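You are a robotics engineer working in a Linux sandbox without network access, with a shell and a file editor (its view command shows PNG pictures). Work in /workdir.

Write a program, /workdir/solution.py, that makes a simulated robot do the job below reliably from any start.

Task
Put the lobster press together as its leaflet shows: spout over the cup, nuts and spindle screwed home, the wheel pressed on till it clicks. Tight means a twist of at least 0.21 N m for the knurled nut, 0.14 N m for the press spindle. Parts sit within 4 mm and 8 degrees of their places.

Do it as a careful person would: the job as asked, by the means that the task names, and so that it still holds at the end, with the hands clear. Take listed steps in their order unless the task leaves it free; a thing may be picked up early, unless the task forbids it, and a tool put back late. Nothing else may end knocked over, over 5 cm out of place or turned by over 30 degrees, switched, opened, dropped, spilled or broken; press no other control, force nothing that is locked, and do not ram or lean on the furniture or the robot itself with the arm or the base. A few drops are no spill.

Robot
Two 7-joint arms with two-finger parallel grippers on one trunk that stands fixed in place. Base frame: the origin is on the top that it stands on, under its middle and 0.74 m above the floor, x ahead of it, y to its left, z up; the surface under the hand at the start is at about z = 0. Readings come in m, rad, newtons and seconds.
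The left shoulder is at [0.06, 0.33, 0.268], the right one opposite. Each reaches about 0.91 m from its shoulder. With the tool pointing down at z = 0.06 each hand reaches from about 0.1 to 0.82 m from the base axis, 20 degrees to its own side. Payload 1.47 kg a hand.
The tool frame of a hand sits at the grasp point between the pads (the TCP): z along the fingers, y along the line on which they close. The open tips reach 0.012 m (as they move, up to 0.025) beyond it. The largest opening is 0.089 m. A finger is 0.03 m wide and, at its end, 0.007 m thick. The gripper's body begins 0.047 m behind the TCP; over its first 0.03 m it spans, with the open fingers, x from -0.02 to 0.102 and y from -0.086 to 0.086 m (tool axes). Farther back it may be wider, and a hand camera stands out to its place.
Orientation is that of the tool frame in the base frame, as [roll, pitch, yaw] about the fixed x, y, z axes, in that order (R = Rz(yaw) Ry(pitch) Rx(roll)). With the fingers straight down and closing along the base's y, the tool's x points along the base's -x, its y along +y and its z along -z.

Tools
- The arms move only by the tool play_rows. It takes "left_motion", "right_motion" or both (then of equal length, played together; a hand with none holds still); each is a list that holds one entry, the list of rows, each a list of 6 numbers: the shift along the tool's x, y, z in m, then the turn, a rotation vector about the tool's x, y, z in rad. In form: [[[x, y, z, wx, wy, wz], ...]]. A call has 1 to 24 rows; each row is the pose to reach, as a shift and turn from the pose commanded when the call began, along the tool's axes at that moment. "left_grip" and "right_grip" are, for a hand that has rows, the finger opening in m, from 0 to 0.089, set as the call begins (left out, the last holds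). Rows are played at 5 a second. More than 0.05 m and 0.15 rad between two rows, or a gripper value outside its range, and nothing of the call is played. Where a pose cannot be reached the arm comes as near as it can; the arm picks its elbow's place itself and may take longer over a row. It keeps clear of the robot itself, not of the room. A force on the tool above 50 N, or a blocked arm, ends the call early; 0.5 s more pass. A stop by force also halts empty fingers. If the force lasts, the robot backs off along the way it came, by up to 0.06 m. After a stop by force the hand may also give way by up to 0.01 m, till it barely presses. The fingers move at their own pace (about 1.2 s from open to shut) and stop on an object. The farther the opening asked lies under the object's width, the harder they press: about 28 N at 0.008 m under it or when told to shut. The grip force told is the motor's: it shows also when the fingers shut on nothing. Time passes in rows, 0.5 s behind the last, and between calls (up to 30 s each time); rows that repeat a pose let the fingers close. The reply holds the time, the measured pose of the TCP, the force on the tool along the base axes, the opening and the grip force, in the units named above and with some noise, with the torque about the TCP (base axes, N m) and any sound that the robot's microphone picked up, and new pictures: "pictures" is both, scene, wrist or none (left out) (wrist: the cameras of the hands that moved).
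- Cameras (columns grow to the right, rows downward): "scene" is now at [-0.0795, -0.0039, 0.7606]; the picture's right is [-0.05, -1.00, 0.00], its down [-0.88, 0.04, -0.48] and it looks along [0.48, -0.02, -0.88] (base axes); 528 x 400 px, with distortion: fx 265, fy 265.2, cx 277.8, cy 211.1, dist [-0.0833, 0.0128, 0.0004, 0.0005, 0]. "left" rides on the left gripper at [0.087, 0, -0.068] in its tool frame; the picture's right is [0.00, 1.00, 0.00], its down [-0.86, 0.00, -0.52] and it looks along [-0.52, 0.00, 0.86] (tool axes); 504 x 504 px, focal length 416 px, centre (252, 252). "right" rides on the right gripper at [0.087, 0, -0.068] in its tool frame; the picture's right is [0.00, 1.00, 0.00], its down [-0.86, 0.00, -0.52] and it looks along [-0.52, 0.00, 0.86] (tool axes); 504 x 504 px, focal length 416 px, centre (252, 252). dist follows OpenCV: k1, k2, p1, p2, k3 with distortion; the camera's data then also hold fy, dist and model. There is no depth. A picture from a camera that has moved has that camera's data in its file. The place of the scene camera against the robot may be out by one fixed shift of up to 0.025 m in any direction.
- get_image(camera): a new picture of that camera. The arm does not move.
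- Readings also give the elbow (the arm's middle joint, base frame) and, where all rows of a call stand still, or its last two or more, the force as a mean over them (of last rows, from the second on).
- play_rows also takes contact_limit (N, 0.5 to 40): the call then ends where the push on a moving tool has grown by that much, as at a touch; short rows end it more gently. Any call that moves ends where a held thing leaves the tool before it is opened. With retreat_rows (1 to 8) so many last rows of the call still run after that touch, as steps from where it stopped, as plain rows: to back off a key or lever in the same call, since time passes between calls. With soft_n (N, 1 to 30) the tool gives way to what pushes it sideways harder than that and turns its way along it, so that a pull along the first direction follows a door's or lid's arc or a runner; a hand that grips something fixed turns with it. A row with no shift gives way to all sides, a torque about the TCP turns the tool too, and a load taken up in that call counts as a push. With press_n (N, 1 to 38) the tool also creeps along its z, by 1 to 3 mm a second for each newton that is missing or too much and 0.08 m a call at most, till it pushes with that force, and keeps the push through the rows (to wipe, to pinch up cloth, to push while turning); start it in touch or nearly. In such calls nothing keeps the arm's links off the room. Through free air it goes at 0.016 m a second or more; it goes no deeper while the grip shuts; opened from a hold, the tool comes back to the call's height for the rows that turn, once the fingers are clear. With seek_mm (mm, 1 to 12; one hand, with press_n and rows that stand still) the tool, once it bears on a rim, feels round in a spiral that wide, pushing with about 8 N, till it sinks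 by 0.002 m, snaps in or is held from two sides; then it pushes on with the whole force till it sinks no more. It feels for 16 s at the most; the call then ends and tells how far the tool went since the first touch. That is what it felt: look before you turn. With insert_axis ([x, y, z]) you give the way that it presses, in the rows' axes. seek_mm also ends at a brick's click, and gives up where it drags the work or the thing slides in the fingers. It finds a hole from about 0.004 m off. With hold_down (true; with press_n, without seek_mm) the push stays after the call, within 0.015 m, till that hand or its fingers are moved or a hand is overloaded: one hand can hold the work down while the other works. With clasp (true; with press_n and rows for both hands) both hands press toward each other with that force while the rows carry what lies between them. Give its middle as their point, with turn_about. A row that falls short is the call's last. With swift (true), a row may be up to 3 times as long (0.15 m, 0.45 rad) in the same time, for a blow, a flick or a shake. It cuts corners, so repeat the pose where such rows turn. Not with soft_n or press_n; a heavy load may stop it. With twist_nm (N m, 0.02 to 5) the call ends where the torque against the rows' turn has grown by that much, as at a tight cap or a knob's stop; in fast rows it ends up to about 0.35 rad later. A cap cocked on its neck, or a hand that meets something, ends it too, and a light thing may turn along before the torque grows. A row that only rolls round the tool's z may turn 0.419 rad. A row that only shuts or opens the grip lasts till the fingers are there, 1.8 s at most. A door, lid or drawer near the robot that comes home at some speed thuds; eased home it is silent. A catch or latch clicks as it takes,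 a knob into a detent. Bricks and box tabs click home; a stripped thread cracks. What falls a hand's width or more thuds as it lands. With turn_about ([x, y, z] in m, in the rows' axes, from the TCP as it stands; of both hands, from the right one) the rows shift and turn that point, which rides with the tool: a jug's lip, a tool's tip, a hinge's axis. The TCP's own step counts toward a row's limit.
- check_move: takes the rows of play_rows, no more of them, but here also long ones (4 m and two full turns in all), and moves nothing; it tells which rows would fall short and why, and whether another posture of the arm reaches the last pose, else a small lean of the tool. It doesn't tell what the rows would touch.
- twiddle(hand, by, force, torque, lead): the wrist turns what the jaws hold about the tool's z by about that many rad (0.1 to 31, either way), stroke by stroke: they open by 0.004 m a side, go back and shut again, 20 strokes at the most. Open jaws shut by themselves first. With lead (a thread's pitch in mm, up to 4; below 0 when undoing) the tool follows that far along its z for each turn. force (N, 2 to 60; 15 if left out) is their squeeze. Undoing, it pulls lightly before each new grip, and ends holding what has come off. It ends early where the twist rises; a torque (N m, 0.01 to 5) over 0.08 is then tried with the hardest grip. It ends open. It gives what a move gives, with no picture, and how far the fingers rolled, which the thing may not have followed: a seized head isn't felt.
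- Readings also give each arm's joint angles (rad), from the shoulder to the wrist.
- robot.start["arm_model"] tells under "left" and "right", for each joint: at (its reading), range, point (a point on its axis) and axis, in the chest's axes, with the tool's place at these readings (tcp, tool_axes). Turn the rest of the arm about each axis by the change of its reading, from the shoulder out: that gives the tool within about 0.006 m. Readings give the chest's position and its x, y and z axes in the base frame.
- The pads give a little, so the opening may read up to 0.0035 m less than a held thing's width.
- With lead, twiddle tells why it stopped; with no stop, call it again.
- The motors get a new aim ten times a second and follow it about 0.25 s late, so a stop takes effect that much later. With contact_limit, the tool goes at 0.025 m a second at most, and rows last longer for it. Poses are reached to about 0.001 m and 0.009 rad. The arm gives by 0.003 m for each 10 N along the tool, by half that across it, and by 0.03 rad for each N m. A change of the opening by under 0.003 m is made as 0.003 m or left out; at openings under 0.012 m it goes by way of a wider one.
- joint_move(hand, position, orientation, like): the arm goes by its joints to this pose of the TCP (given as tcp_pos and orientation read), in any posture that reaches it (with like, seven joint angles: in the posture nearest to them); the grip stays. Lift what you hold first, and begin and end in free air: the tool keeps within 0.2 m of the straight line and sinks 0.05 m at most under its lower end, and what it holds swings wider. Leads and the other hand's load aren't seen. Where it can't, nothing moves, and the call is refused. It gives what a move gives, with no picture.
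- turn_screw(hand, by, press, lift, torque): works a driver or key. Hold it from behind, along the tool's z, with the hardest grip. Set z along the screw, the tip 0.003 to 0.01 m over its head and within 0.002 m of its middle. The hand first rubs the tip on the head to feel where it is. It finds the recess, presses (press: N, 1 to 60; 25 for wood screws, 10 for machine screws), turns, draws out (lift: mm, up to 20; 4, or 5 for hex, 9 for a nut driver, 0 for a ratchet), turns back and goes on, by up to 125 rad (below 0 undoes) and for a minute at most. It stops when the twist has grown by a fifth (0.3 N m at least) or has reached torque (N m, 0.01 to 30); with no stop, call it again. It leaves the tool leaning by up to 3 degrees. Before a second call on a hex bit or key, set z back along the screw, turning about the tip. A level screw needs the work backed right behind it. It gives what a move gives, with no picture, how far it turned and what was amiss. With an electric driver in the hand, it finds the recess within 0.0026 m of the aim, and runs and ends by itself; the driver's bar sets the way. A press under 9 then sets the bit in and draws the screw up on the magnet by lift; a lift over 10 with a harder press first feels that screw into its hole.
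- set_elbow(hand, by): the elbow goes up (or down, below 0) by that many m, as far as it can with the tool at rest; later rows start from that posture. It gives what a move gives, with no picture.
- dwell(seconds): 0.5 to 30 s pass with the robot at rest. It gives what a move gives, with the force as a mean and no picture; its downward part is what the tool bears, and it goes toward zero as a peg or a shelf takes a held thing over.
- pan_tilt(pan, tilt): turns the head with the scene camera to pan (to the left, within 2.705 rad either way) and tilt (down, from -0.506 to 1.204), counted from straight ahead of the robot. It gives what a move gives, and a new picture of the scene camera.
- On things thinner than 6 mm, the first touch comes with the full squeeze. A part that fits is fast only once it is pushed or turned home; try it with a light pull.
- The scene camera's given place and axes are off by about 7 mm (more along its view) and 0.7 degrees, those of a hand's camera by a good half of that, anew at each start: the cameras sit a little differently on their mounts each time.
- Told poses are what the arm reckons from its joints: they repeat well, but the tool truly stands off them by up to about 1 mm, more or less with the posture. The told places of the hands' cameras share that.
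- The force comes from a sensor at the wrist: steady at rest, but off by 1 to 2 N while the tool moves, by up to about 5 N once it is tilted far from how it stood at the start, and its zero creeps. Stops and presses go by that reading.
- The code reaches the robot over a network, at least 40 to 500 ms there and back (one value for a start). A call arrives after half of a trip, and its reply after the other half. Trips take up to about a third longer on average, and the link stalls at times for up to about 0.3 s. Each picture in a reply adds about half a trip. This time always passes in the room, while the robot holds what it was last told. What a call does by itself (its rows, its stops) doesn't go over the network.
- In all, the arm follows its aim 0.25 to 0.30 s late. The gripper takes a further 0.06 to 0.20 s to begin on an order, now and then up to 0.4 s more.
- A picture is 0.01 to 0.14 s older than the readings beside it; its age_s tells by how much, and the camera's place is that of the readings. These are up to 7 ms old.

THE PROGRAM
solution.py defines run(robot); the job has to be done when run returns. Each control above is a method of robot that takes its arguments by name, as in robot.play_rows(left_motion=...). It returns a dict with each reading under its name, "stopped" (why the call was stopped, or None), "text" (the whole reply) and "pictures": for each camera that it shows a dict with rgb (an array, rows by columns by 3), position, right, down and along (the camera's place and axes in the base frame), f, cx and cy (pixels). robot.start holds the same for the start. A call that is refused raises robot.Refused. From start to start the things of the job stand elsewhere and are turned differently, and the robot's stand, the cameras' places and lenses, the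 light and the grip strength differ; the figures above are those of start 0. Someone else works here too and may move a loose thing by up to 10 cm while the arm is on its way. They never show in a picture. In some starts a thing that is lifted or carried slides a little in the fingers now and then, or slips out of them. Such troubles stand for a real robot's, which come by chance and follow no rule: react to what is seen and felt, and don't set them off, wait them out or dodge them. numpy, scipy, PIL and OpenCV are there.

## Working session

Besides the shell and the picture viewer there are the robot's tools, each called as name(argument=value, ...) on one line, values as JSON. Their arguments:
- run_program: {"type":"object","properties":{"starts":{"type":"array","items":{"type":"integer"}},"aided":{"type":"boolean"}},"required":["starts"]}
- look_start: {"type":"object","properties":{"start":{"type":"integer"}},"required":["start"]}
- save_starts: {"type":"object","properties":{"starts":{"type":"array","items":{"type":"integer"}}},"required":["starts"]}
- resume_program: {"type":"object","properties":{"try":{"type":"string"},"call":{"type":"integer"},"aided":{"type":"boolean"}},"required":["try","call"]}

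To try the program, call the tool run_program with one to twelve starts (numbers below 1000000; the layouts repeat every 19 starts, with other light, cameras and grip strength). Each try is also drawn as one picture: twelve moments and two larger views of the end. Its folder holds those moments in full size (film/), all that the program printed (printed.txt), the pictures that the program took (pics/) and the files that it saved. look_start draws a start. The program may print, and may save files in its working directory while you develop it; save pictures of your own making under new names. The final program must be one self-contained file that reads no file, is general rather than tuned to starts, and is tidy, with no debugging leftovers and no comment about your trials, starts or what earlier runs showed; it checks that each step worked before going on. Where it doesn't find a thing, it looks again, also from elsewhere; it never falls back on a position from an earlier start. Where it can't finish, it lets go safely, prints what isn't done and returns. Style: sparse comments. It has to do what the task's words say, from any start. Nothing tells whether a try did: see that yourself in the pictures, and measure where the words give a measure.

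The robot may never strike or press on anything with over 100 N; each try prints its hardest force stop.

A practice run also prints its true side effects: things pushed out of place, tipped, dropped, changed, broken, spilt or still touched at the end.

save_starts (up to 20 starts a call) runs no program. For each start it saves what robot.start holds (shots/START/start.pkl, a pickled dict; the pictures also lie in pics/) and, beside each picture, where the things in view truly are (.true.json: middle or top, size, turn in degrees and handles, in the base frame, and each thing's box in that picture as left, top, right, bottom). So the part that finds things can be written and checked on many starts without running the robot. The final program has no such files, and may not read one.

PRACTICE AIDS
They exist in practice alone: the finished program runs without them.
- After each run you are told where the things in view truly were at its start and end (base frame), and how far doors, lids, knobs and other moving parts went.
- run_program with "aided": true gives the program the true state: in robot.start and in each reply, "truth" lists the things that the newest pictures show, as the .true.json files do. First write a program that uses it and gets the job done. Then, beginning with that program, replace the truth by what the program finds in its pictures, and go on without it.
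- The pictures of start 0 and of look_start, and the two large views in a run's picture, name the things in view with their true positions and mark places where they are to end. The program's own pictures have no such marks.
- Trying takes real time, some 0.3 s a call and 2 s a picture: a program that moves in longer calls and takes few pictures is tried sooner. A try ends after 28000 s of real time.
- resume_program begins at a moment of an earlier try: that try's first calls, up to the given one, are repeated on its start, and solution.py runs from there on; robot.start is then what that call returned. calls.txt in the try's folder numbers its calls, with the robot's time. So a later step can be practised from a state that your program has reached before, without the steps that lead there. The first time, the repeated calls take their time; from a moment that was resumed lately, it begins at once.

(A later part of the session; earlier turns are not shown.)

```bash
cd /workdir && cat src/c_vision.py src/e_world.py
```

```text
# ---------------------------------------------------------------- pictures

def tip_depth(gap):
    """How far the fingertips stand out beyond the tool point at this opening."""
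    return float(np.interp(gap, [0, 0.02, 0.032, 0.05, 0.07, 0.089], [24.5, 25, 24.7, 22.6, 18.6, 12.1])) * MM


def finger_blocks(gap):
    half, tip = gap / 2 / MM, tip_depth(gap) / MM
    sizes = [((-15, half, tip - 42), (15.5, half + 7.8, tip)),
             ((-8, half + 6, tip - 45), (8, half + 13, tip - 10)),
             ((-15, half + 2, tip - 75), (15, half + 21, tip - 39)),
             ((-8, half + 15, tip - 80), (8, half + 45, tip - 46))]
    return [Block(low, high, frame=Pose(R=np.diag([1.0, side, 1.0]))) for side in (-1, 1) for low, high in sizes]


def told_pose(picture):
    return Pose(picture["position"], np.array([picture[k] for k in ("right", "down", "along")]).T)


def sample(image, uv):
    uv = uv.astype(np.float32)
    return cv2.remap(image, uv[..., 0], uv[..., 1], cv2.INTER_CUBIC, borderMode=cv2.BORDER_REPLICATE)


class View:
    """A picture with its camera's pose, its edge field and its colour classes."""

    def __init__(self, picture, pose):
        self.rgb, self.f, self.pose = np.ascontiguousarray(picture["rgb"]), picture["f"], pose
        self.centre = vec(picture["cx"], picture["cy"]) - 0.5
        self.frame = np.ones(self.rgb.shape[:2], np.uint8)
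        if "dist" in picture:
            self.straighten(picture)
        self.frame[:3] = self.frame[-3:] = self.frame[:, :3] = self.frame[:, -3:] = 0
        self.free, self.vote_maps, self.tool, self.gap = self.frame, {}, None, None
        self.analyse()

    def mount_on(self, tool, mount, gap):
        self.tool, self.gap, self.pose, self.free = tool, gap, tool @ mount, self.frame.copy()
        for block in finger_blocks(gap):
            self.blank(tool(block.corners()), 3)

    def straighten(self, picture):
        lens = np.array([[self.f, 0, self.centre[0]], [0, picture.get("fy", self.f), self.centre[1]], [0, 0, 1]])
        self.f, self.centre = self.f * 1.4, self.centre * 1.5
        plain = np.array([[self.f, 0, self.centre[0]], [0, self.f, self.centre[1]], [0, 0, 1]])
        size = tuple(int(1.5 * n) for n in self.rgb.shape[1::-1])
        maps = cv2.initUndistortRectifyMap(lens, np.array(picture["dist"], float), None, plain, size, cv2.CV_32FC1)
        self.rgb = cv2.remap(self.rgb, *maps, cv2.INTER_CUBIC, borderMode=cv2.BORDER_REPLICATE)
        self.frame = cv2.remap(self.frame, *maps, cv2.INTER_NEAREST)

    def blank(self, points, margin):
        """Leaves out the part of the picture that a convex body covers."""
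        ahead = points[self.pose.local(points)[:, 2] > 0.02]
        if len(ahead) > 2:
            hull = cv2.convexHull(self.project(ahead).round().astype(np.int32))
            cv2.fillConvexPoly(self.free, hull, 0)
            cv2.polylines(self.free, [hull], True, 0, 2 * margin)

    def analyse(self):
        image = cv2.GaussianBlur(self.rgb.astype(np.float32), (0, 0), 0.8)
        light = image.mean(2)
        plain = (np.ptp(image, axis=2) < 0.22 * light) & (light > 50) & (light < 235)
        if plain.sum() > 500:
            white = np.median(image[plain] / light[plain, None], 0)
            image = image / white
        red, green, blue = image.transpose(2, 0, 1)
        self.field = np.zeros(light.shape + (2,), np.float32)
        for layer in (light, 0.5 * (red + green) - blue, red - green):
            layer = layer - 0.7 * cv2.GaussianBlur(layer, (0, 0), 4)
            gx, gy = (cv2.Scharr(layer, cv2.CV_32F, *d, scale=1 / 32) for d in ((1, 0), (0, 1)))
            self.field += np.dstack([gx * gx - gy * gy, 2 * gx * gy])
        self.field /= (cv2.GaussianBlur(light, (0, 0), 10)[..., None] + 60) ** 2
        self.grain = max(0.006, 2.6 * math.sqrt(np.percentile(norm(self.field)[self.free > 0], 35)))
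        self.yellow, self.red = np.log((green + 8) / (blue + 8)), np.log((red + 8) / (green + 8))

    def votes(self, slack):
        """For eight edge directions, how much each pixel speaks for such an edge within `slack` pixels."""
        if slack not in self.vote_maps:
            energy = norm(self.field)
            ridge = energy >= 0.75 * cv2.dilate(energy, np.ones((3, 3)))
            disc = cv2.getStructuringElement(cv2.MORPH_ELLIPSE, (2 * slack + 1,) * 2)
            maps = []
            for a in np.arange(8) * math.pi / 4:
                agreement = np.maximum(self.field @ np.float32([math.cos(a), math.sin(a)]) / (energy + 1e-12), 0)
                near = cv2.dilate(ridge * agreement ** 3 * energy / (energy + np.float32(self.grain ** 2)), disc)
                near = cv2.GaussianBlur(near, (0, 0), 0.5 * slack)
                maps.append(near - 0.12 - 0.6 * cv2.blur(near, (41, 41)))
            self.vote_maps[slack] = np.array(maps, np.float32)
        return self.vote_maps[slack]

    def project(self, points):
        d = self.pose.local(points)
        return self.centre + self.f * d[..., :2] / np.maximum(d[..., 2:], 0.01)

    def ray(self, uv):
        uv = (np.asarray(uv, float) - self.centre) / self.f
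        return np.concatenate([uv, np.ones_like(uv[..., :1])], -1) @ self.pose.R.T

    def at_height(self, uv, z):
        way = self.ray(uv)
        return self.pose.p + way * ((z - self.pose.p[2]) / np.minimum(way[..., 2:], -0.05))

    def shows(self, points):
        u, v = np.moveaxis(self.project(points).round().astype(int), -1, 0)
        rows, columns = self.free.shape
        return self.free[np.clip(v, 0, rows - 1), np.clip(u, 0, columns - 1)] > 0


class Trace:
    """A shape's visible edges in one view, with the picture's edges that lie across each."""

    def __init__(self, view, shape, pose, width, others=()):
        points, along = shape.edges(pose.local(view.pose.p))
        self.view, self.total = view, len(points)
        seen = view.shows(pose(points))
        for other in others:
            seen[seen] = ~other.hides(pose(points[seen]), view.pose.p)
        self.points, along = points[seen], along[seen]
        self.uv = view.project(pose(self.points))
        tangent = view.project(pose(self.points + along * 1e-4)) - self.uv
        self.weight = np.minimum(norm(tangent) / 1e-4 * shape.step / 3, 1.0)
        tangent = unit(tangent)
        self.normal = tangent[:, ::-1] * [-1, 1]
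        s = np.arange(-width - 0.5, width + 0.6, 0.5)
        self.offset = self.strength = np.zeros((0, len(s) - 2))
        if not seen.any():
            return
        across = self.uv[:, None] + s[:, None] * self.normal[:, None]
        field = sum(sample(view.field, across + t * tangent[:, None]) for t in (-1.2, 0, 1.2)) / 3
        nx, ny = self.normal.T
        energy = np.maximum(field[..., 0] * (nx * nx - ny * ny)[:, None] + field[..., 1] * (2 * nx * ny)[:, None], 0)
        before, here, after = energy[:, :-2], energy[:, 1:-1], energy[:, 2:]
        peak = (here > before) & (here >= after)
        self.offset = s[1:-1] + 0.25 * peak * (before - after) / np.minimum(before - 2 * here + after, -1e-12)
        halo = 0.2 * (cv2.dilate(here, np.ones((1, 17))) - here)
        self.strength = peak * here / (here + halo + view.grain ** 2)

    def shift(self, pose):
        return np.einsum("ij,ij->i", self.view.project(pose(self.points)) - self.uv, self.normal)

    def pull(self, shift, spread):
        """How far each edge point should move, and how much that counts."""
        d = self.offset - shift[:, None]
        w = self.strength ** 2 * np.exp(-0.5 * (d / spread) ** 2)
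        total = w.sum(1) + 1e-9
        return (w * d).sum(1) / total, self.weight * total / (total + 0.25)

    def support(self, pose):
        d = self.offset - self.shift(pose)[:, None]
        return (self.strength * np.exp(-0.5 * (d / 0.9) ** 2)).max(1, initial=0)


def nudged(pose, about, x):
    """The pose moved by x[:3] and turned by x[3:] about a point."""
    return pose.turned(rot(x[3:]), about).shifted(x[:3])


def settle(traces, slopes, start, spreads):
    """Robust least squares for unknowns with a unit prior, given how each trace shifts with them."""
    x = start.copy()
    for spread in spreads:
        H, g = np.eye(len(x)), -x
        for trace, J in zip(traces, slopes):
            d, w = trace.pull(J @ (x - start), spread)
            w = w * 0.25 / spread ** 2
            H, g = H + (J.T * w) @ J, g + J.T @ (w * d)
        x = x + np.linalg.solve(H, g)
    return x


def fit(views, shape, pose, loose, width=5.0, others=(), frame=np.eye(3), about=None):
    """Lays a shape on the edges in the views; `loose` is the expected error in the frame's six directions."""
    about = pose(shape.middle) if about is None else about
    basis = np.kron(np.eye(2), frame) * loose
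    x = np.zeros(6)
    for spreads in ([0.6 * width, 0.45 * width, 0.3 * width], [0.35 * width, 1.5, 1.2], [1.0, 0.8, 0.8]):
        now = nudged(pose, about, basis @ x)
        traces = [Trace(v, shape, now, math.ceil(2.2 * spreads[0] + 1), others) for v in views]
        probes = [nudged(pose, about, basis @ (x + 0.01 * e)) for e in np.eye(6)]
        slopes = [np.stack([t.shift(p) for p in probes], 1) / 0.01 for t in traces]
        x = settle(traces, slopes, x, np.repeat(spreads, 2))
    thing = Thing(shape, nudged(pose, about, basis @ x))
    weights, supports = np.array([(t.weight.sum(), t.weight @ t.support(thing.pose)) for t in traces]).T
    thing.score, thing.scores = supports.sum() / (weights.sum() + 2), supports / (weights + 2)
    thing.evidence = (supports - 0.45 * weights).sum()
    if shape.telltale:
        marks = np.concatenate([t.support(thing.pose)[shape.telltale(t.points)] for t in traces])
        if len(marks) > 5:
            thing.score = min(thing.score, 0.15 + marks.sum() / (len(marks) + 2))
    thing.seen = sum(len(t.points) for t in traces) / max(1, sum(t.total for t in traces))
    return thing


def scan(view, votes, pose, edges, shifts):
    """For each shift of the posed edges, how much the votes speak for them."""
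    points, along = edges
    _, rows, columns = votes.shape
    tangent = view.project(pose(points + 1e-3 * along)) - view.project(pose(points))
    weight = np.minimum(norm(tangent) / (norm(tangent).max() * 0.7), 1).astype(np.float32)
    layer = np.round(np.arctan2(tangent[:, 0], -tangent[:, 1]) * 8 / math.pi).astype(np.int32) % 8
    x, y, z = (shifts @ view.pose.R).astype(np.float32).T[:, :, None] + view.pose.local(pose(points)).astype(np.float32).T[:, None]
    scale = view.f / np.maximum(z, 0.01)
    u = np.clip(x * scale + float(view.centre[0] + 0.5), 0, columns - 1).astype(np.int32)
    v = np.clip(y * scale + float(view.centre[1] + 0.5), 0, rows - 1).astype(np.int32)
    return votes.ravel()[(layer * rows + v) * columns + u] @ weight / weight.sum()


def sweep(view, shape, rests, centre, reach, free, slack=2, count=3, floor=None):
    """Slides a shape over the bench in each resting pose; gives the poses with the most edges behind them."""
    votes = view.votes(slack) * free
    cell = 1.1 * slack * norm(view.pose.p - centre) / view.f
    side = min(40, math.ceil(2 * reach / cell))
    spread = (np.arange(side) - (side - 1) / 2) * cell
    square = np.stack(np.meshgrid(spread, spread, [0.0]), -1).reshape(-1, 3)
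    tiles = math.ceil(2 * reach / (side * cell) - 0.01)
    found = []
    for i in np.ndindex(tiles, tiles):
        middle = centre * [1, 1, 0] + vec(*(np.array(i) - (tiles - 1) / 2), 0) * side * cell
        tile = square + UP * (floor(middle + square)[:, None] if floor else 0)
        tile = tile[~np.isnan(tile[:, 2])]
        if not view.shows(middle + tile + rests[0](shape.middle)).any():
            continue
        for rest in rests:
            pose = rest.shifted(middle)
            score = scan(view, votes, pose, shape.sketch(pose.local(view.pose.p)), tile)
            for _ in range(2):
                best = score.argmax()
                found.append((float(score[best]), pose, tile[best]))
                score[norm(tile - tile[best]) < 0.015] = -1
    kept = []
    for score, pose, shift in sorted(found, key=lambda f: -f[0]):
        thing = Thing(shape, pose.shifted(shift), score)
        if all(norm(thing.middle - k.middle) > 0.015 for k in kept):
            kept.append(thing)
        if len(kept) == count:
            break
    return kept


# ---------------------------------------------------------------- what is where

CAMERA = vec(0.087, 0, -0.068)
MAST = Thing(Shape("mast", [Lathe([(0, 0), (57, 0), (57, 100), (0, 100)]), Block((-100, -26, 75), (86, 26, 125)),
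                            Tube([(0, 0, 110), (-100, 0, 560), (-100, 0, 760)], 40)], [], math.tau, 8), Pose())
# The room as seen from the press, which is fixed to the bench: side wall, back wall, end of the bench.
SIDE_WALL, BACK_WALL, BENCH_END = -0.595, 0.36, 0.62
BENCH_FRONT = -0.08


class Balls:
    def __init__(self, centres, radii):
        self.centres, self.radii = centres, radii

    def __add__(self, other):
        return Balls(np.concatenate([self.centres, other.centres], -2), np.r_[self.radii, other.radii])

    def at(self, *poses):
        return Balls(np.array([pose(self.centres) for pose in poses]), self.radii)

    def on(self, p, R):
        return Balls(self.centres @ R.transpose(0, 2, 1) + p[:, None], self.radii)

    def distance(self, points):
        apart = cdist(points.reshape(-1, 3), self.centres.reshape(-1, 3)) - self.radii
        return apart.min(1).reshape(points.shape[:-1])

    def lowest(self):
        return (self.centres[..., 2] - self.radii).min(-1)

    def hides(self, points, eye):
        way, offsets = points - eye, self.centres.reshape(-1, 3) - eye
        s = np.clip(way @ offsets.T / (norm(way) ** 2)[:, None], 0, 1)
        return (norm(s[..., None] * way[:, None] - offsets) < self.radii).any(1)


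def gripper_balls(gap, fingers=True):
    half, tip = gap / 2 / MM, tip_depth(gap) / MM
    out, back = (np.interp(gap, [0, 0.032, 0.089], v) for v in ([54, 68, 88], [-40, -47, -68]))
    side = [(0, out - 10, back - 3, 14), (0, (out + 30) / 2, (back - 93) / 2, 14), (5, 11, -69, 23), (5, 32, -69, 23),
            (3, 22, -100, 35), (0, 17, -130, 40), (-44, 9, -96, 19), (-44, 9, -112, 19), (0, 12, -172, 44)]
    side += [(x, half + 12, tip - 48, 12) for x in (-5, 5)] + [(0, (half + out) / 2, (tip + back - 51) / 2, 13)]
    if fingers:
        side += [(x, half + 3.25, tip - z, 3.3) for x in (-12.7, -6.3, 0, 6.3, 12.7) for z in (3.3, 9, 16, 24, 33)]
        side += [(x, half + 7.5, tip - z, 6) for x in (-3, 3) for z in (17, 28, 39)]
    side = np.array(side)
    balls = np.vstack([side, side * [1, -1, 1, 1], [(94, 0, -83, 24), (68, 0, -101, 11), (52, 0, -112, 11)]]) * MM
    return Balls(balls[:, :3], balls[:, 3])


class World:
    def __init__(self):
        self.base = self.board = self.leaflet = None
        self.loose, self.placed = [], []
        self.doubt = 0.03

    def things(self, but=None):
        known = [MAST, self.base, self.board, self.leaflet, *self.placed, *self.loose]
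        return [t for t in known if t is not None and t is not but]

    def missing(self, shape):
        return KIT[shape] - sum(t.shape is shape for t in self.loose + self.placed)

    def walls(self, points):
        x, y, z = np.moveaxis(self.base.pose.local(points), -1, 0)
        beyond = np.maximum(np.maximum(BENCH_END - y, z - 0.3), 0.14 - points[..., 0])
        return np.minimum(np.minimum(y - SIDE_WALL, BACK_WALL - x), beyond)

    def floor(self, points):
        """The height of the top under each point; NaN off the bench."""
        height = np.zeros(len(points))
        for thing in (self.board, self.base):
            if thing is not None:
                plate = thing.shape.solids[0]
                height[plate.distance(thing.pose.local(points * [1, 1, 0] + 0.005 * UP)) < 0] = plate.high[2]
        y = self.base.pose.local(points)[:, 1]
        return np.where((self.walls(points) > 0.01) & (y < BENCH_END) & (points[:, 0] > BENCH_FRONT), height, np.nan)

    def clearance(self, balls, but=None):
        """How far each set of balls stays from everything except the table top, up to 4 cm."""
        points, radii = balls.centres, np.broadcast_to(balls.radii, balls.centres.shape[:-1])
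        room = np.minimum(self.walls(points) - 0.012 - self.doubt - radii, 0.04)
        for thing in self.things(but):
            near = norm(points - thing.middle) < thing.shape.size + radii + 0.04
            if near.any():
                spare = 0.006 if thing.shape is LEAFLET else 0.0
                room[near] = np.minimum(room[near], thing.distance(points[near]) - radii[near] - spare)
        return room.min(-1)
```

```bash
cd /workdir && cat src/f_hand.py src/d_kin.py
```

```text
# ---------------------------------------------------------------- moving a hand

WIDE = 0.089
CRUISE = 0.125


class Setback(Exception):
    """A step didn't work out and may be tried afresh."""


class Refusal(Setback):
    """The robot wouldn't carry out a call."""


class Moved(Setback):
    """A part lies otherwise than was planned for."""


class Lost(Setback):
    """A part is no longer where it was."""

    def __init__(self, shape, near, reason):
        super().__init__(reason)
        self.shape, self.near = shape, near


def glide(a, b, step=0.036):
    """Rows from pose a to pose b, easing in and out."""
    shift, turn = a.gap_to(b)
    count = math.ceil(max(shift / step, turn / 0.135) + 1e-6)
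    pace = np.r_[0.35, 0.7, np.ones(count - 2), 0.65, 0.3] if count > 1 else np.array([0.65, 0.35])
    return [a.toward(b, s) for s in np.cumsum(pace) / pace.sum()]


def backed(tool, distance):
    """The tool drawn back: along its fingers for the first bit, then upward."""
    first = min(distance, 0.03)
    return tool.shifted(-first * tool.axis + (distance - first) * UP)


class Router:
    """Finds a way for one arm in joint space. Close to a tight start or goal it makes do with less room."""
    LEVERS = vec(0.55, 0.6, 0.45, 0.5, 0.25, 0.28, 0.12)

    def __init__(self, hand, spare):
        self.hand, self.arm, self.world, self.spare = hand, hand.arm, hand.world, spare
        self.outline, self.other = hand.outline(), hand.other.body()

    def margins(self, postures):
        """What each posture has to spare: at the links, round the hand, under it, beside the open pot and in tilt."""
        p, R = self.arm.tools(postures)
        balls = self.outline.on(p, R)
        aside = norm((p - self.world.base.pose.p)[:, :2]) - (0.07 if self.hand.held and self.world.placed else 0.0)
        return np.c_[self.hand.elbow_room(postures, self.other) - 0.012 - self.spare, self.world.clearance(balls) - 0.022,
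                     balls.lowest() - CRUISE - 5 * self.spare, aside, -0.1 * (R[:, 2, 2] + 0.65)]

    def stem(self, q, cost):
        """(cost, rise, posture) for a few postures straight above q."""
        pose = self.arm.tool(q)
        path = self.arm.follow(q, [pose.raised(0.02 * i) for i in range(1, 14)])
        margins = self.margins(path)
        clear = (margins[:, :2] >= np.minimum(margins[0, :2] - 0.002, (-0.008 - self.spare, -0.019))).all(1)
        count = np.argmin(np.r_[clear, False])
        costs = cost + 0.02 * np.arange(count) + 0.2 * (np.arange(count) > 0) - 25 * np.minimum(margins[:count], 0).sum(1)
        picks = {min(costs.argmin() + more, count - 1) for more in (0, 3, 7, 11)}
        return [(costs[i], 0.02 * i, path[i]) for i in sorted(picks)]

    def advance(self, a, b):
        """The farthest posture on the line from a to b that the arm gets to."""
        count = 3 + int(norm((b - a) * self.LEVERS) / 0.018)
        line = a + (0.5 - 0.5 * np.cos(np.linspace(0, math.pi, count)))[:, None] * (b - a)
        for first in range(1, count, 16):
            some = line[first:first + 16]
            away = self.arm.tools(some)[0][:, None] - self.places
            turned, level = norm((some[:, None] - self.ends) * self.LEVERS), norm(away[..., :2])
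            rising = np.stack([0.04 * turned, 0.08 * turned, 0.25 * level, 0.5 * level, 0.04 * turned], -1)
            good = (self.margins(some) >= np.minimum((self.allowed + rising).min(1), 0)).all(1)
            if not good.all():
                return line[first + good.argmin() - 1]
        return b

    def grow(self, tree, target):
        branch = tree[np.argmin(norm((np.array([b[-1] for b in tree]) - target) * self.LEVERS))]
        reached = self.advance(branch[-1], target)
        if reached is target or norm((reached - branch[-1]) * self.LEVERS) > 0.015:
            tree.append([*branch, reached])
            return tree[-1]
        return None

    def explore(self, starts, goals):
        """Grows trees of ways from both ends until they meet."""
        trees, random = ([[q] for q in starts], [[q] for q in goals]), np.random.default_rng(len(self.hand.link.sounds))
        for i in range(400):
            tree, opposite = trees[i % 2], trees[1 - i % 2]
            a, b = (t[random.integers(len(t))][-1] for t in (tree, opposite))
            target = a + random.uniform() ** 2 * (b - a) + random.normal(0, random.uniform(0.03, 0.25), 7) / self.LEVERS
            branch = self.grow(tree, np.clip(target, self.arm.limits[:, 0] + 0.08, self.arm.limits[:, 1] - 0.08))
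            meeting = branch and self.grow(opposite, branch[-1])
            if meeting and meeting[-1] is branch[-1]:
                return self.shorten((branch + meeting[-2::-1])[::-1 if i % 2 else 1])
        return None

    def shorten(self, way):
        for _ in range(3):
            dense = [q for a, b in zip(way, way[1:]) for q in (a, (2 * a + b) / 3, (a + 2 * b) / 3)] + way[-1:]
            way, i = dense[:1], 0
            while i < len(dense) - 1:
                i = next((k for k in range(len(dense) - 1, i + 1, -1) if self.advance(dense[i], dense[k]) is dense[k]), i + 1)
                way.append(dense[i])
            way.reverse()
        return way[::-1]

    def find(self, arrivals):
        """How far to rise first, and the postures that then lead to a place above one of the arrivals."""
        starts, goals = self.stem(self.hand.q, 0.0), [end for cost, q in arrivals for end in self.stem(q, 0.4 * cost)]
        self.ends = np.array([end[2] for end in starts + goals])
        self.places, self.allowed = self.arm.tools(self.ends)[0], self.margins(self.ends) - 0.002
        pairs = sorted(itertools.product(starts, goals), key=lambda p: p[0][0] + p[1][0] + norm((p[0][2] - p[1][2]) * self.LEVERS))
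        for (_, rise, a), (_, _, b) in pairs[:24]:
            if self.advance(a, b) is b:
                return rise, [b]
        way = self.explore([end[2] for end in starts], [end[2] for end in goals])
        if way is None:
            raise Setback("there is no clear way for the arm")
        return next(rise for _, rise, q in starts if q is way[0]), way[1:]


class Hand:
    def __init__(self, name, link, world):
        self.name, self.link, self.world = name, link, world
        self.arm = Arm(link.state["arm_model"][name], np.array(link.state["chest position"]))
        self.mount = self.pose.inv() @ told_pose(link.state["pictures"][name])
        self.held = self.other = self.site = self.lens = None
        self.parked, self.pinch = False, 0.0

    def reading(self, key):
        return np.array(self.link.state[f"{self.name}_{key}"], float)

    @property
    def pose(self):
        return Pose(self.reading("tcp_pos"), Rotation.from_euler("xyz", self.reading("orientation")).as_matrix())

    @property
    def q(self):
        return self.reading("joint angles")

    @property
    def gap(self):
        return float(self.reading("finger_gap"))

    def body(self, q=None):
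        q = self.q if q is None else q
        links = Balls(self.arm.balls(q[None]), self.arm.radii)
        return links + gripper_balls(WIDE, fingers=False).at(self.arm.tool(q))

    def trunk(self):
        return Balls(self.arm.balls(self.q[None])[:, TRUNK_BALLS], self.arm.radii[TRUNK_BALLS])

    def outline(self, gap=None, fingers=True):
        balls = gripper_balls(self.gap if gap is None else gap, fingers)
        if self.held is None:
            return balls
        dots = self.held.dots[::1 if fingers else 5]
        return balls + Balls(dots, np.zeros(len(dots)))

    def act(self, control, **arguments):
        """Moves the hand; gives the reason if the robot stopped early."""
        self.parked = False
        stopped = self.link.call(control, **arguments).get("stopped")
        if self.held is not None and (self.gap < self.pinch - 0.004 or "left the tool" in (stopped or "")):
            held, self.held = self.held, None
            raise Lost(held.shape, self.pose(held.middle), "slipped out of the fingers")
        return stopped

    def play(self, poses, grip=None, **options):
        if grip is not None:
            options[f"{self.name}_grip"] = float(min(grip, WIDE))
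        for i in range(0, len(poses), 24):
            back = self.pose.inv()
            rows = [[float(x) for x in (*d.p, *rotvec(d.R))] for d in (back @ pose for pose in poses[i:i + 24])]
            stopped = self.act("play_rows", **{f"{self.name}_motion": [rows]}, **options)
            if stopped:
                return stopped
        return None

    def move(self, goal, step=0.03, **options):
        stopped = self.play(glide(self.pose, goal, step), **options)
        return stopped or ("the arm fell short" if self.pose.gap_to(goal)[0] > 0.008 else None)

    def settle(self, goal):
        """Moves to the goal and takes out what is left of the error."""
        for _ in range(3):
            self.move(goal)
            shift, turn = self.pose.gap_to(goal)
            if shift < 0.0006 and turn < 0.006:
                break

    def sink(self, height, step, limit):
        """Goes straight down to a height, or until something pushes back."""
        start = self.pose
        count = max(2, math.ceil((start.p[2] - height) / step))
        return self.play([start.raised((height - start.p[2]) * (i + 1) / count) for i in range(count)], contact_limit=limit)

    def seek(self, force, width):
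        return self.play([self.pose] * 4, press_n=force, seek_mm=width, insert_axis=(-UP @ self.pose.R).tolist())

    def lift(self):
        """Takes a load straight up till it is free, or back along the fingers where something overhangs."""
        def room(pose):
            path = self.arm.follow(self.q, [pose])
            return min(self.world.clearance(self.outline().at(pose))[0], self.elbow_room(path)[-1], 0.004 * len(path) - 0.004)

        self.move(max(self.pose.raised(0.04), backed(self.pose, 0.04), key=room), step=0.012)
        for _ in range(4):
            if self.world.base.distance(self.pose(self.held.dots)).min() < 0.004:
                self.move(self.pose.raised(0.04), step=0.012)

    def relax(self):
        """Gives way to the sideways force on the tool."""
        self.link.call("dwell", seconds=0.5)
        push = self.reading("contact_force") * [1, 1, 0]
        self.move(self.pose.shifted(np.clip(0.00015 * push, -0.002, 0.002) + 0.001 * UP))

    def grip(self, gap):
        self.play([self.pose], grip=gap)

    def look(self):
        picture = self.link.call("get_image", camera=self.name)["pictures"][self.name]
        view = View(picture, self.pose @ self.mount)
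        view.mount_on(self.pose, self.mount, self.gap)
        view.robot = self.other.body() + self.trunk()
        return view

    def elbow_room(self, postures, other=None):
        """The least clearance in each posture: of the links from the room, and of links and hand from the robot."""
        centres, radii, world = self.arm.balls(postures), self.arm.radii, self.world
        links = Balls(centres[:, TRUNK_BALLS.stop:], radii[TRUNK_BALLS.stop:])
        hand = self.outline(0.06, fingers=False).on(*self.arm.tools(postures))
        limb, end = links + hand, Balls(centres[:, WRIST_BALLS], radii[WRIST_BALLS]) + hand
        own = norm(end.centres[:, :, None] - centres[:, None, :13]) - radii[:13] - end.radii[:, None]
        return np.min([world.clearance(links), links.lowest() - 0.02, own.min((1, 2)) - 0.018,
                       (world.walls(centres[:, 4:9] + UP) - radii[4:9]).min(1) + 0.005 - 0.5 * world.doubt,
                       ((other or self.other.body()).distance(limb.centres) - limb.radii).min(1) - 0.025], 0)

    def postures_for(self, pose, other=None):
        """(cost, posture) for the postures that reach the pose, the roomy and relaxed ones first."""
        postures = self.arm.postures(pose)
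        if not len(postures):
            return []
        room, slack = self.elbow_room(postures, other), self.arm.slack(postures)
        cost = 0.3 * np.abs(postures[:, 2]) + 40 * (0.04 - room) + 3 * np.maximum(0.45 - slack, 0)
        return [(cost[i], postures[i]) for i in np.argsort(cost) if room[i] > 0 and slack[i] > 0.05]

    def arrivals(self, way, other=None, limit=math.inf, spare=0.0):
        """(cost, posture) for a few postures at the way's first pose from which the hand can go on to its last."""
        back, swings = [pose for a, b in zip(way[::-1], way[-2::-1]) for pose in glide(a, b, 0.05)], []
        for cost, q in self.postures_for(way[-1], other):
            if cost < limit and all(abs(q[2] - swing) > 0.3 for swing in swings):
                path = self.arm.follow(q, back)
                if len(path) > len(back) and min(self.elbow_room(path, other).min(), self.arm.slack(path).min() / 15) > spare:
                    swings.append(q[2])
                    yield cost, path[-1]

    def strain(self, way, other, limit):
        return next(self.arrivals(way, other, limit, 0.006), (math.inf,))[0]

    def swing_to(self, q):
        """A move by the joints, in pieces that the robot accepts and that stay near the straight line."""
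        line, pose = np.linspace(self.q, q, 9), self.arm.tool(q)
        p = self.arm.tools(line)[0]
        if norm(p - np.linspace(p[0], p[-1], 9)).max() > 0.14 or min(p[0, 2], p[-1, 2]) - p[:, 2].min() > 0.03:
            return self.swing_to(line[4]) or self.swing_to(q)
        try:
            stopped = self.act("joint_move", hand=self.name, position=pose.p.tolist(), like=q.tolist(),
                               orientation=Rotation.from_matrix(pose.R).as_euler("xyz").tolist())
        except Refusal:
            if np.abs(q - line[0]).max() > 0.25:
                return self.swing_to(line[4]) or self.swing_to(q)
            stopped = self.move(pose)
        if stopped:
            back = line[0] - self.q
            self.move(self.arm.tool(self.q + back * min(1, 0.05 / (norm(back * Router.LEVERS) + 1e-6))), step=0.012)
            return stopped
        astray = norm(np.diff(self.arm.balls(np.array([q, self.q])), axis=0)).max() > 0.05
        return "the arm took another posture" if astray else None

    def go(self, arrivals):
        """Takes the arm to one of the arrivals or a little above it; after any trouble by a wider way."""
        trouble = "it is out of reach"
        for spare in (0.0, 0.01, 0.02) if arrivals else ():
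            rise, way = Router(self, spare).find(arrivals)
            trouble = rise and self.move(self.pose.raised(rise), step=0.036)
            for q in way:
                if not trouble and np.abs(q - self.q).max() > 0.01:
                    trouble = self.swing_to(q)
            if not trouble:
                return
        raise Setback(trouble)

    def travel(self, goal, onward=(), grip=None):
        self.go(list(itertools.islice(self.arrivals([goal, *onward]), 3)))
        if grip is not None and abs(grip - self.gap) > 0.0008:
            if abs(grip - self.gap) < 0.0035:
                self.grip(grip - 0.01)
            self.grip(grip)
        trouble = self.move(goal)
        if trouble:
            raise Setback(trouble)

    def parking(self):
        """(cost, posture) for postures out of the other arm's way."""
        y, side, foot = self.world.base.pose.p[1], self.arm.side, self.arm.foot
        for (out, reach), yaw in itertools.product(((0.42, 0.42), (0.42, 0.34), (0.33, 0.38), (0.27, 0.32)), (1.6, -1.6)):
            aside = max(y + SIDE_WALL + 0.19, side * max(side * y + out, out))
            ahead = math.sqrt(max(reach ** 2 - (aside - foot[1]) ** 2, 0.2 ** 2))
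            pose = Pose((foot[0] + ahead, aside, 0.41), tool_down(side * yaw))
            if self.world.clearance(self.outline().at(pose))[0] > 0.02:
                yield from self.postures_for(pose, self.other.trunk())[:1]

    def parked_body(self):
        return self.body() if self.parked else self.body(next(self.parking(), (0, None))[1])

    def park(self):
        if not self.parked:
            self.go(list(itertools.islice(self.parking(), 2)))
            self.parked = True


class Link:
    """The robot's controls, with the newest of every reading."""

    def __init__(self, robot):
        self.robot, self.state, self.sounds = robot, dict(robot.start), []

    def call(self, control, **arguments):
        try:
            reply = getattr(self.robot, control)(**arguments)
        except self.robot.Refused as refusal:
            raise Refusal(f"{control} was refused ({refusal})") from refusal
        self.state.update(reply)
        self.sounds.append(str(reply.get("heard", "")))
        return reply

# ---------------------------------------------------------------- arms

# Link, place at zero joint angles (from the foot of the right arm) and radius, in mm.
LINK_BALLS = np.array([
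    (0, 0, 0, 40, 50), (0, 0, 0, 105, 50), (0, 0, 0, 170, 50), (0, 0, 0, 268, 52), (0, 0, 45, 268, 50),
    (1, 0, 80, 268, 53), (1, 0, 80, 330, 53), (1, 0, 80, 385, 53), (1, 0, 0, 385, 52),
    (2, 0, 0, 450, 48), (2, 12, 10, 510, 48), (2, 45, 15, 561, 52), (2, 52, -30, 561, 45),
    (3, 52, -80, 561, 48), (3, 15, -60, 605, 46), (3, -25, -40, 640, 46), (3, -25, 0, 650, 50),
    (3, -25, 0, 710, 48), (4, -25, 0, 765, 48), (4, -25, -45, 830, 39), (4, -25, -60, 903, 43),
    (5, -25, 0, 903, 45), (5, -101, 0, 895, 50), (5, -101, 0, 950, 43)], float)
TRUNK_BALLS = slice(0, 9)
WRIST_BALLS = slice(21, 24)


class Arm:
    def __init__(self, model, chest):
        self.limits = np.array(model["range"])
        self.axes, self.points = unit(np.array(model["axis"])), np.array(model["point"]) + chest
        R, t = self.frames(-np.array([model["at"]]))
        R, t = R[0], t[0]
        self.axes = np.einsum("jab,jb->ja", R, self.axes)
        self.points = np.einsum("jab,jb->ja", R, self.points) + t
        self.zero = Pose(t[6], R[6]) @ Pose(model["tcp"] + chest, np.array(model["tool_axes"]).T)
        self.foot = self.points[0] * [1, 1, 0]
        self.side = np.sign(self.foot[1])
        self.link = LINK_BALLS[:, 0].astype(int)
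        self.centres = LINK_BALLS[:, 1:4] * [MM, -self.side * MM, MM] + self.foot
        self.radii = LINK_BALLS[:, 4] * MM

    def frames(self, q):
        """Each link's displacement from its place at zero angles, for a batch of postures."""
        turns = rot((q[:, :, None] * self.axes).reshape(-1, 3)).reshape(-1, 7, 3, 3)
        shifts = self.points - np.einsum("njab,jb->nja", turns, self.points)
        for j in range(1, 7):
            shifts[:, j] = shifts[:, j - 1] + np.einsum("nab,nb->na", turns[:, j - 1], shifts[:, j])
            turns[:, j] = turns[:, j - 1] @ turns[:, j]
        return turns, shifts

    def tools(self, q):
        R, t = self.frames(q)
        return R[:, 6] @ self.zero.p + t[:, 6], R[:, 6] @ self.zero.R

    def tool(self, q):
        p, R = self.tools(q[None])
        return Pose(p[0], R[0])

    def balls(self, q):
        R, t = self.frames(q)
        return np.einsum("nkab,kb->nka", R[:, self.link], self.centres) + t[:, self.link]

    def solve(self, pose, seeds, hold_elbow=False, rounds=12):
        """Damped least squares from each seed; returns the postures and which of them are valid."""
        q = np.array(seeds, float)
        for i in range(rounds + 1):
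            R, t = self.frames(q)
            p = R[:, 6] @ self.zero.p + t[:, 6]
            miss = np.c_[pose.p - p, 0.3 * rotvec(pose.R @ (R[:, 6] @ self.zero.R).transpose(0, 2, 1))]
            if i == rounds or norm(miss).max() < 2e-5:
                break
            axes = np.einsum("njab,jb->nja", R, self.axes)
            points = np.einsum("njab,jb->nja", R, self.points) + t
            J = np.concatenate([np.cross(axes, p[:, None] - points), 0.3 * axes], 2)
            if hold_elbow:
                J[:, 2] = 0
            H = J.transpose(0, 2, 1) @ J + np.eye(6) * (1e-5 + 0.02 * norm(miss) ** 2)[:, None, None]
            step = (J @ np.linalg.solve(H, miss[:, :, None]))[:, :, 0]
            q += step / np.maximum(1, np.abs(step).max(1) / 0.6)[:, None]
        if hold_elbow:
            q[:, 0::2] = wrap(q[:, 0::2])
        return q, (norm(miss) < 3e-4) & (self.slack(q) > 0.03)

    def slack(self, q):
        return np.minimum(q - self.limits[:, 0], self.limits[:, 1] - q).min(-1)

    def postures(self, pose):
        """Elbow-up postures that reach the pose, spread over the elbow's swing."""
        swings = np.arange(-1.6, 1.61, 0.2)
        d = pose.p - 0.25 * pose.axis - self.foot
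        bearing = -self.side * math.atan2(d[1], d[0])
        seeds = np.tile(vec(0, -0.4, 0, 2.1, 0, 1.4, 0), (len(swings), 1))
        if norm(d[:2]) > 0.5:
            seeds[:, [1, 3]] = 0.5, 1.4
        seeds[:, 2], seeds[:, 0] = swings, bearing - swings
        x = np.einsum("nab,a->nb", self.tools(seeds)[1], pose.R[:, 0])
        seeds[:, 6] = np.arctan2(x[:, 1], x[:, 0]) * (self.axes[6] @ self.zero.axis)
        q, good = self.solve(pose, seeds, hold_elbow=True, rounds=20)
        return q[good]

    def follow(self, q, poses):
        """From q on, the postures that straight moves through the poses lead to, as far as the arm gets."""
        path = [q]
        for pose in poses:
            found, good = self.solve(pose, path[-1:])
            if not good[0]:
                break
            path.append(found[0])
```

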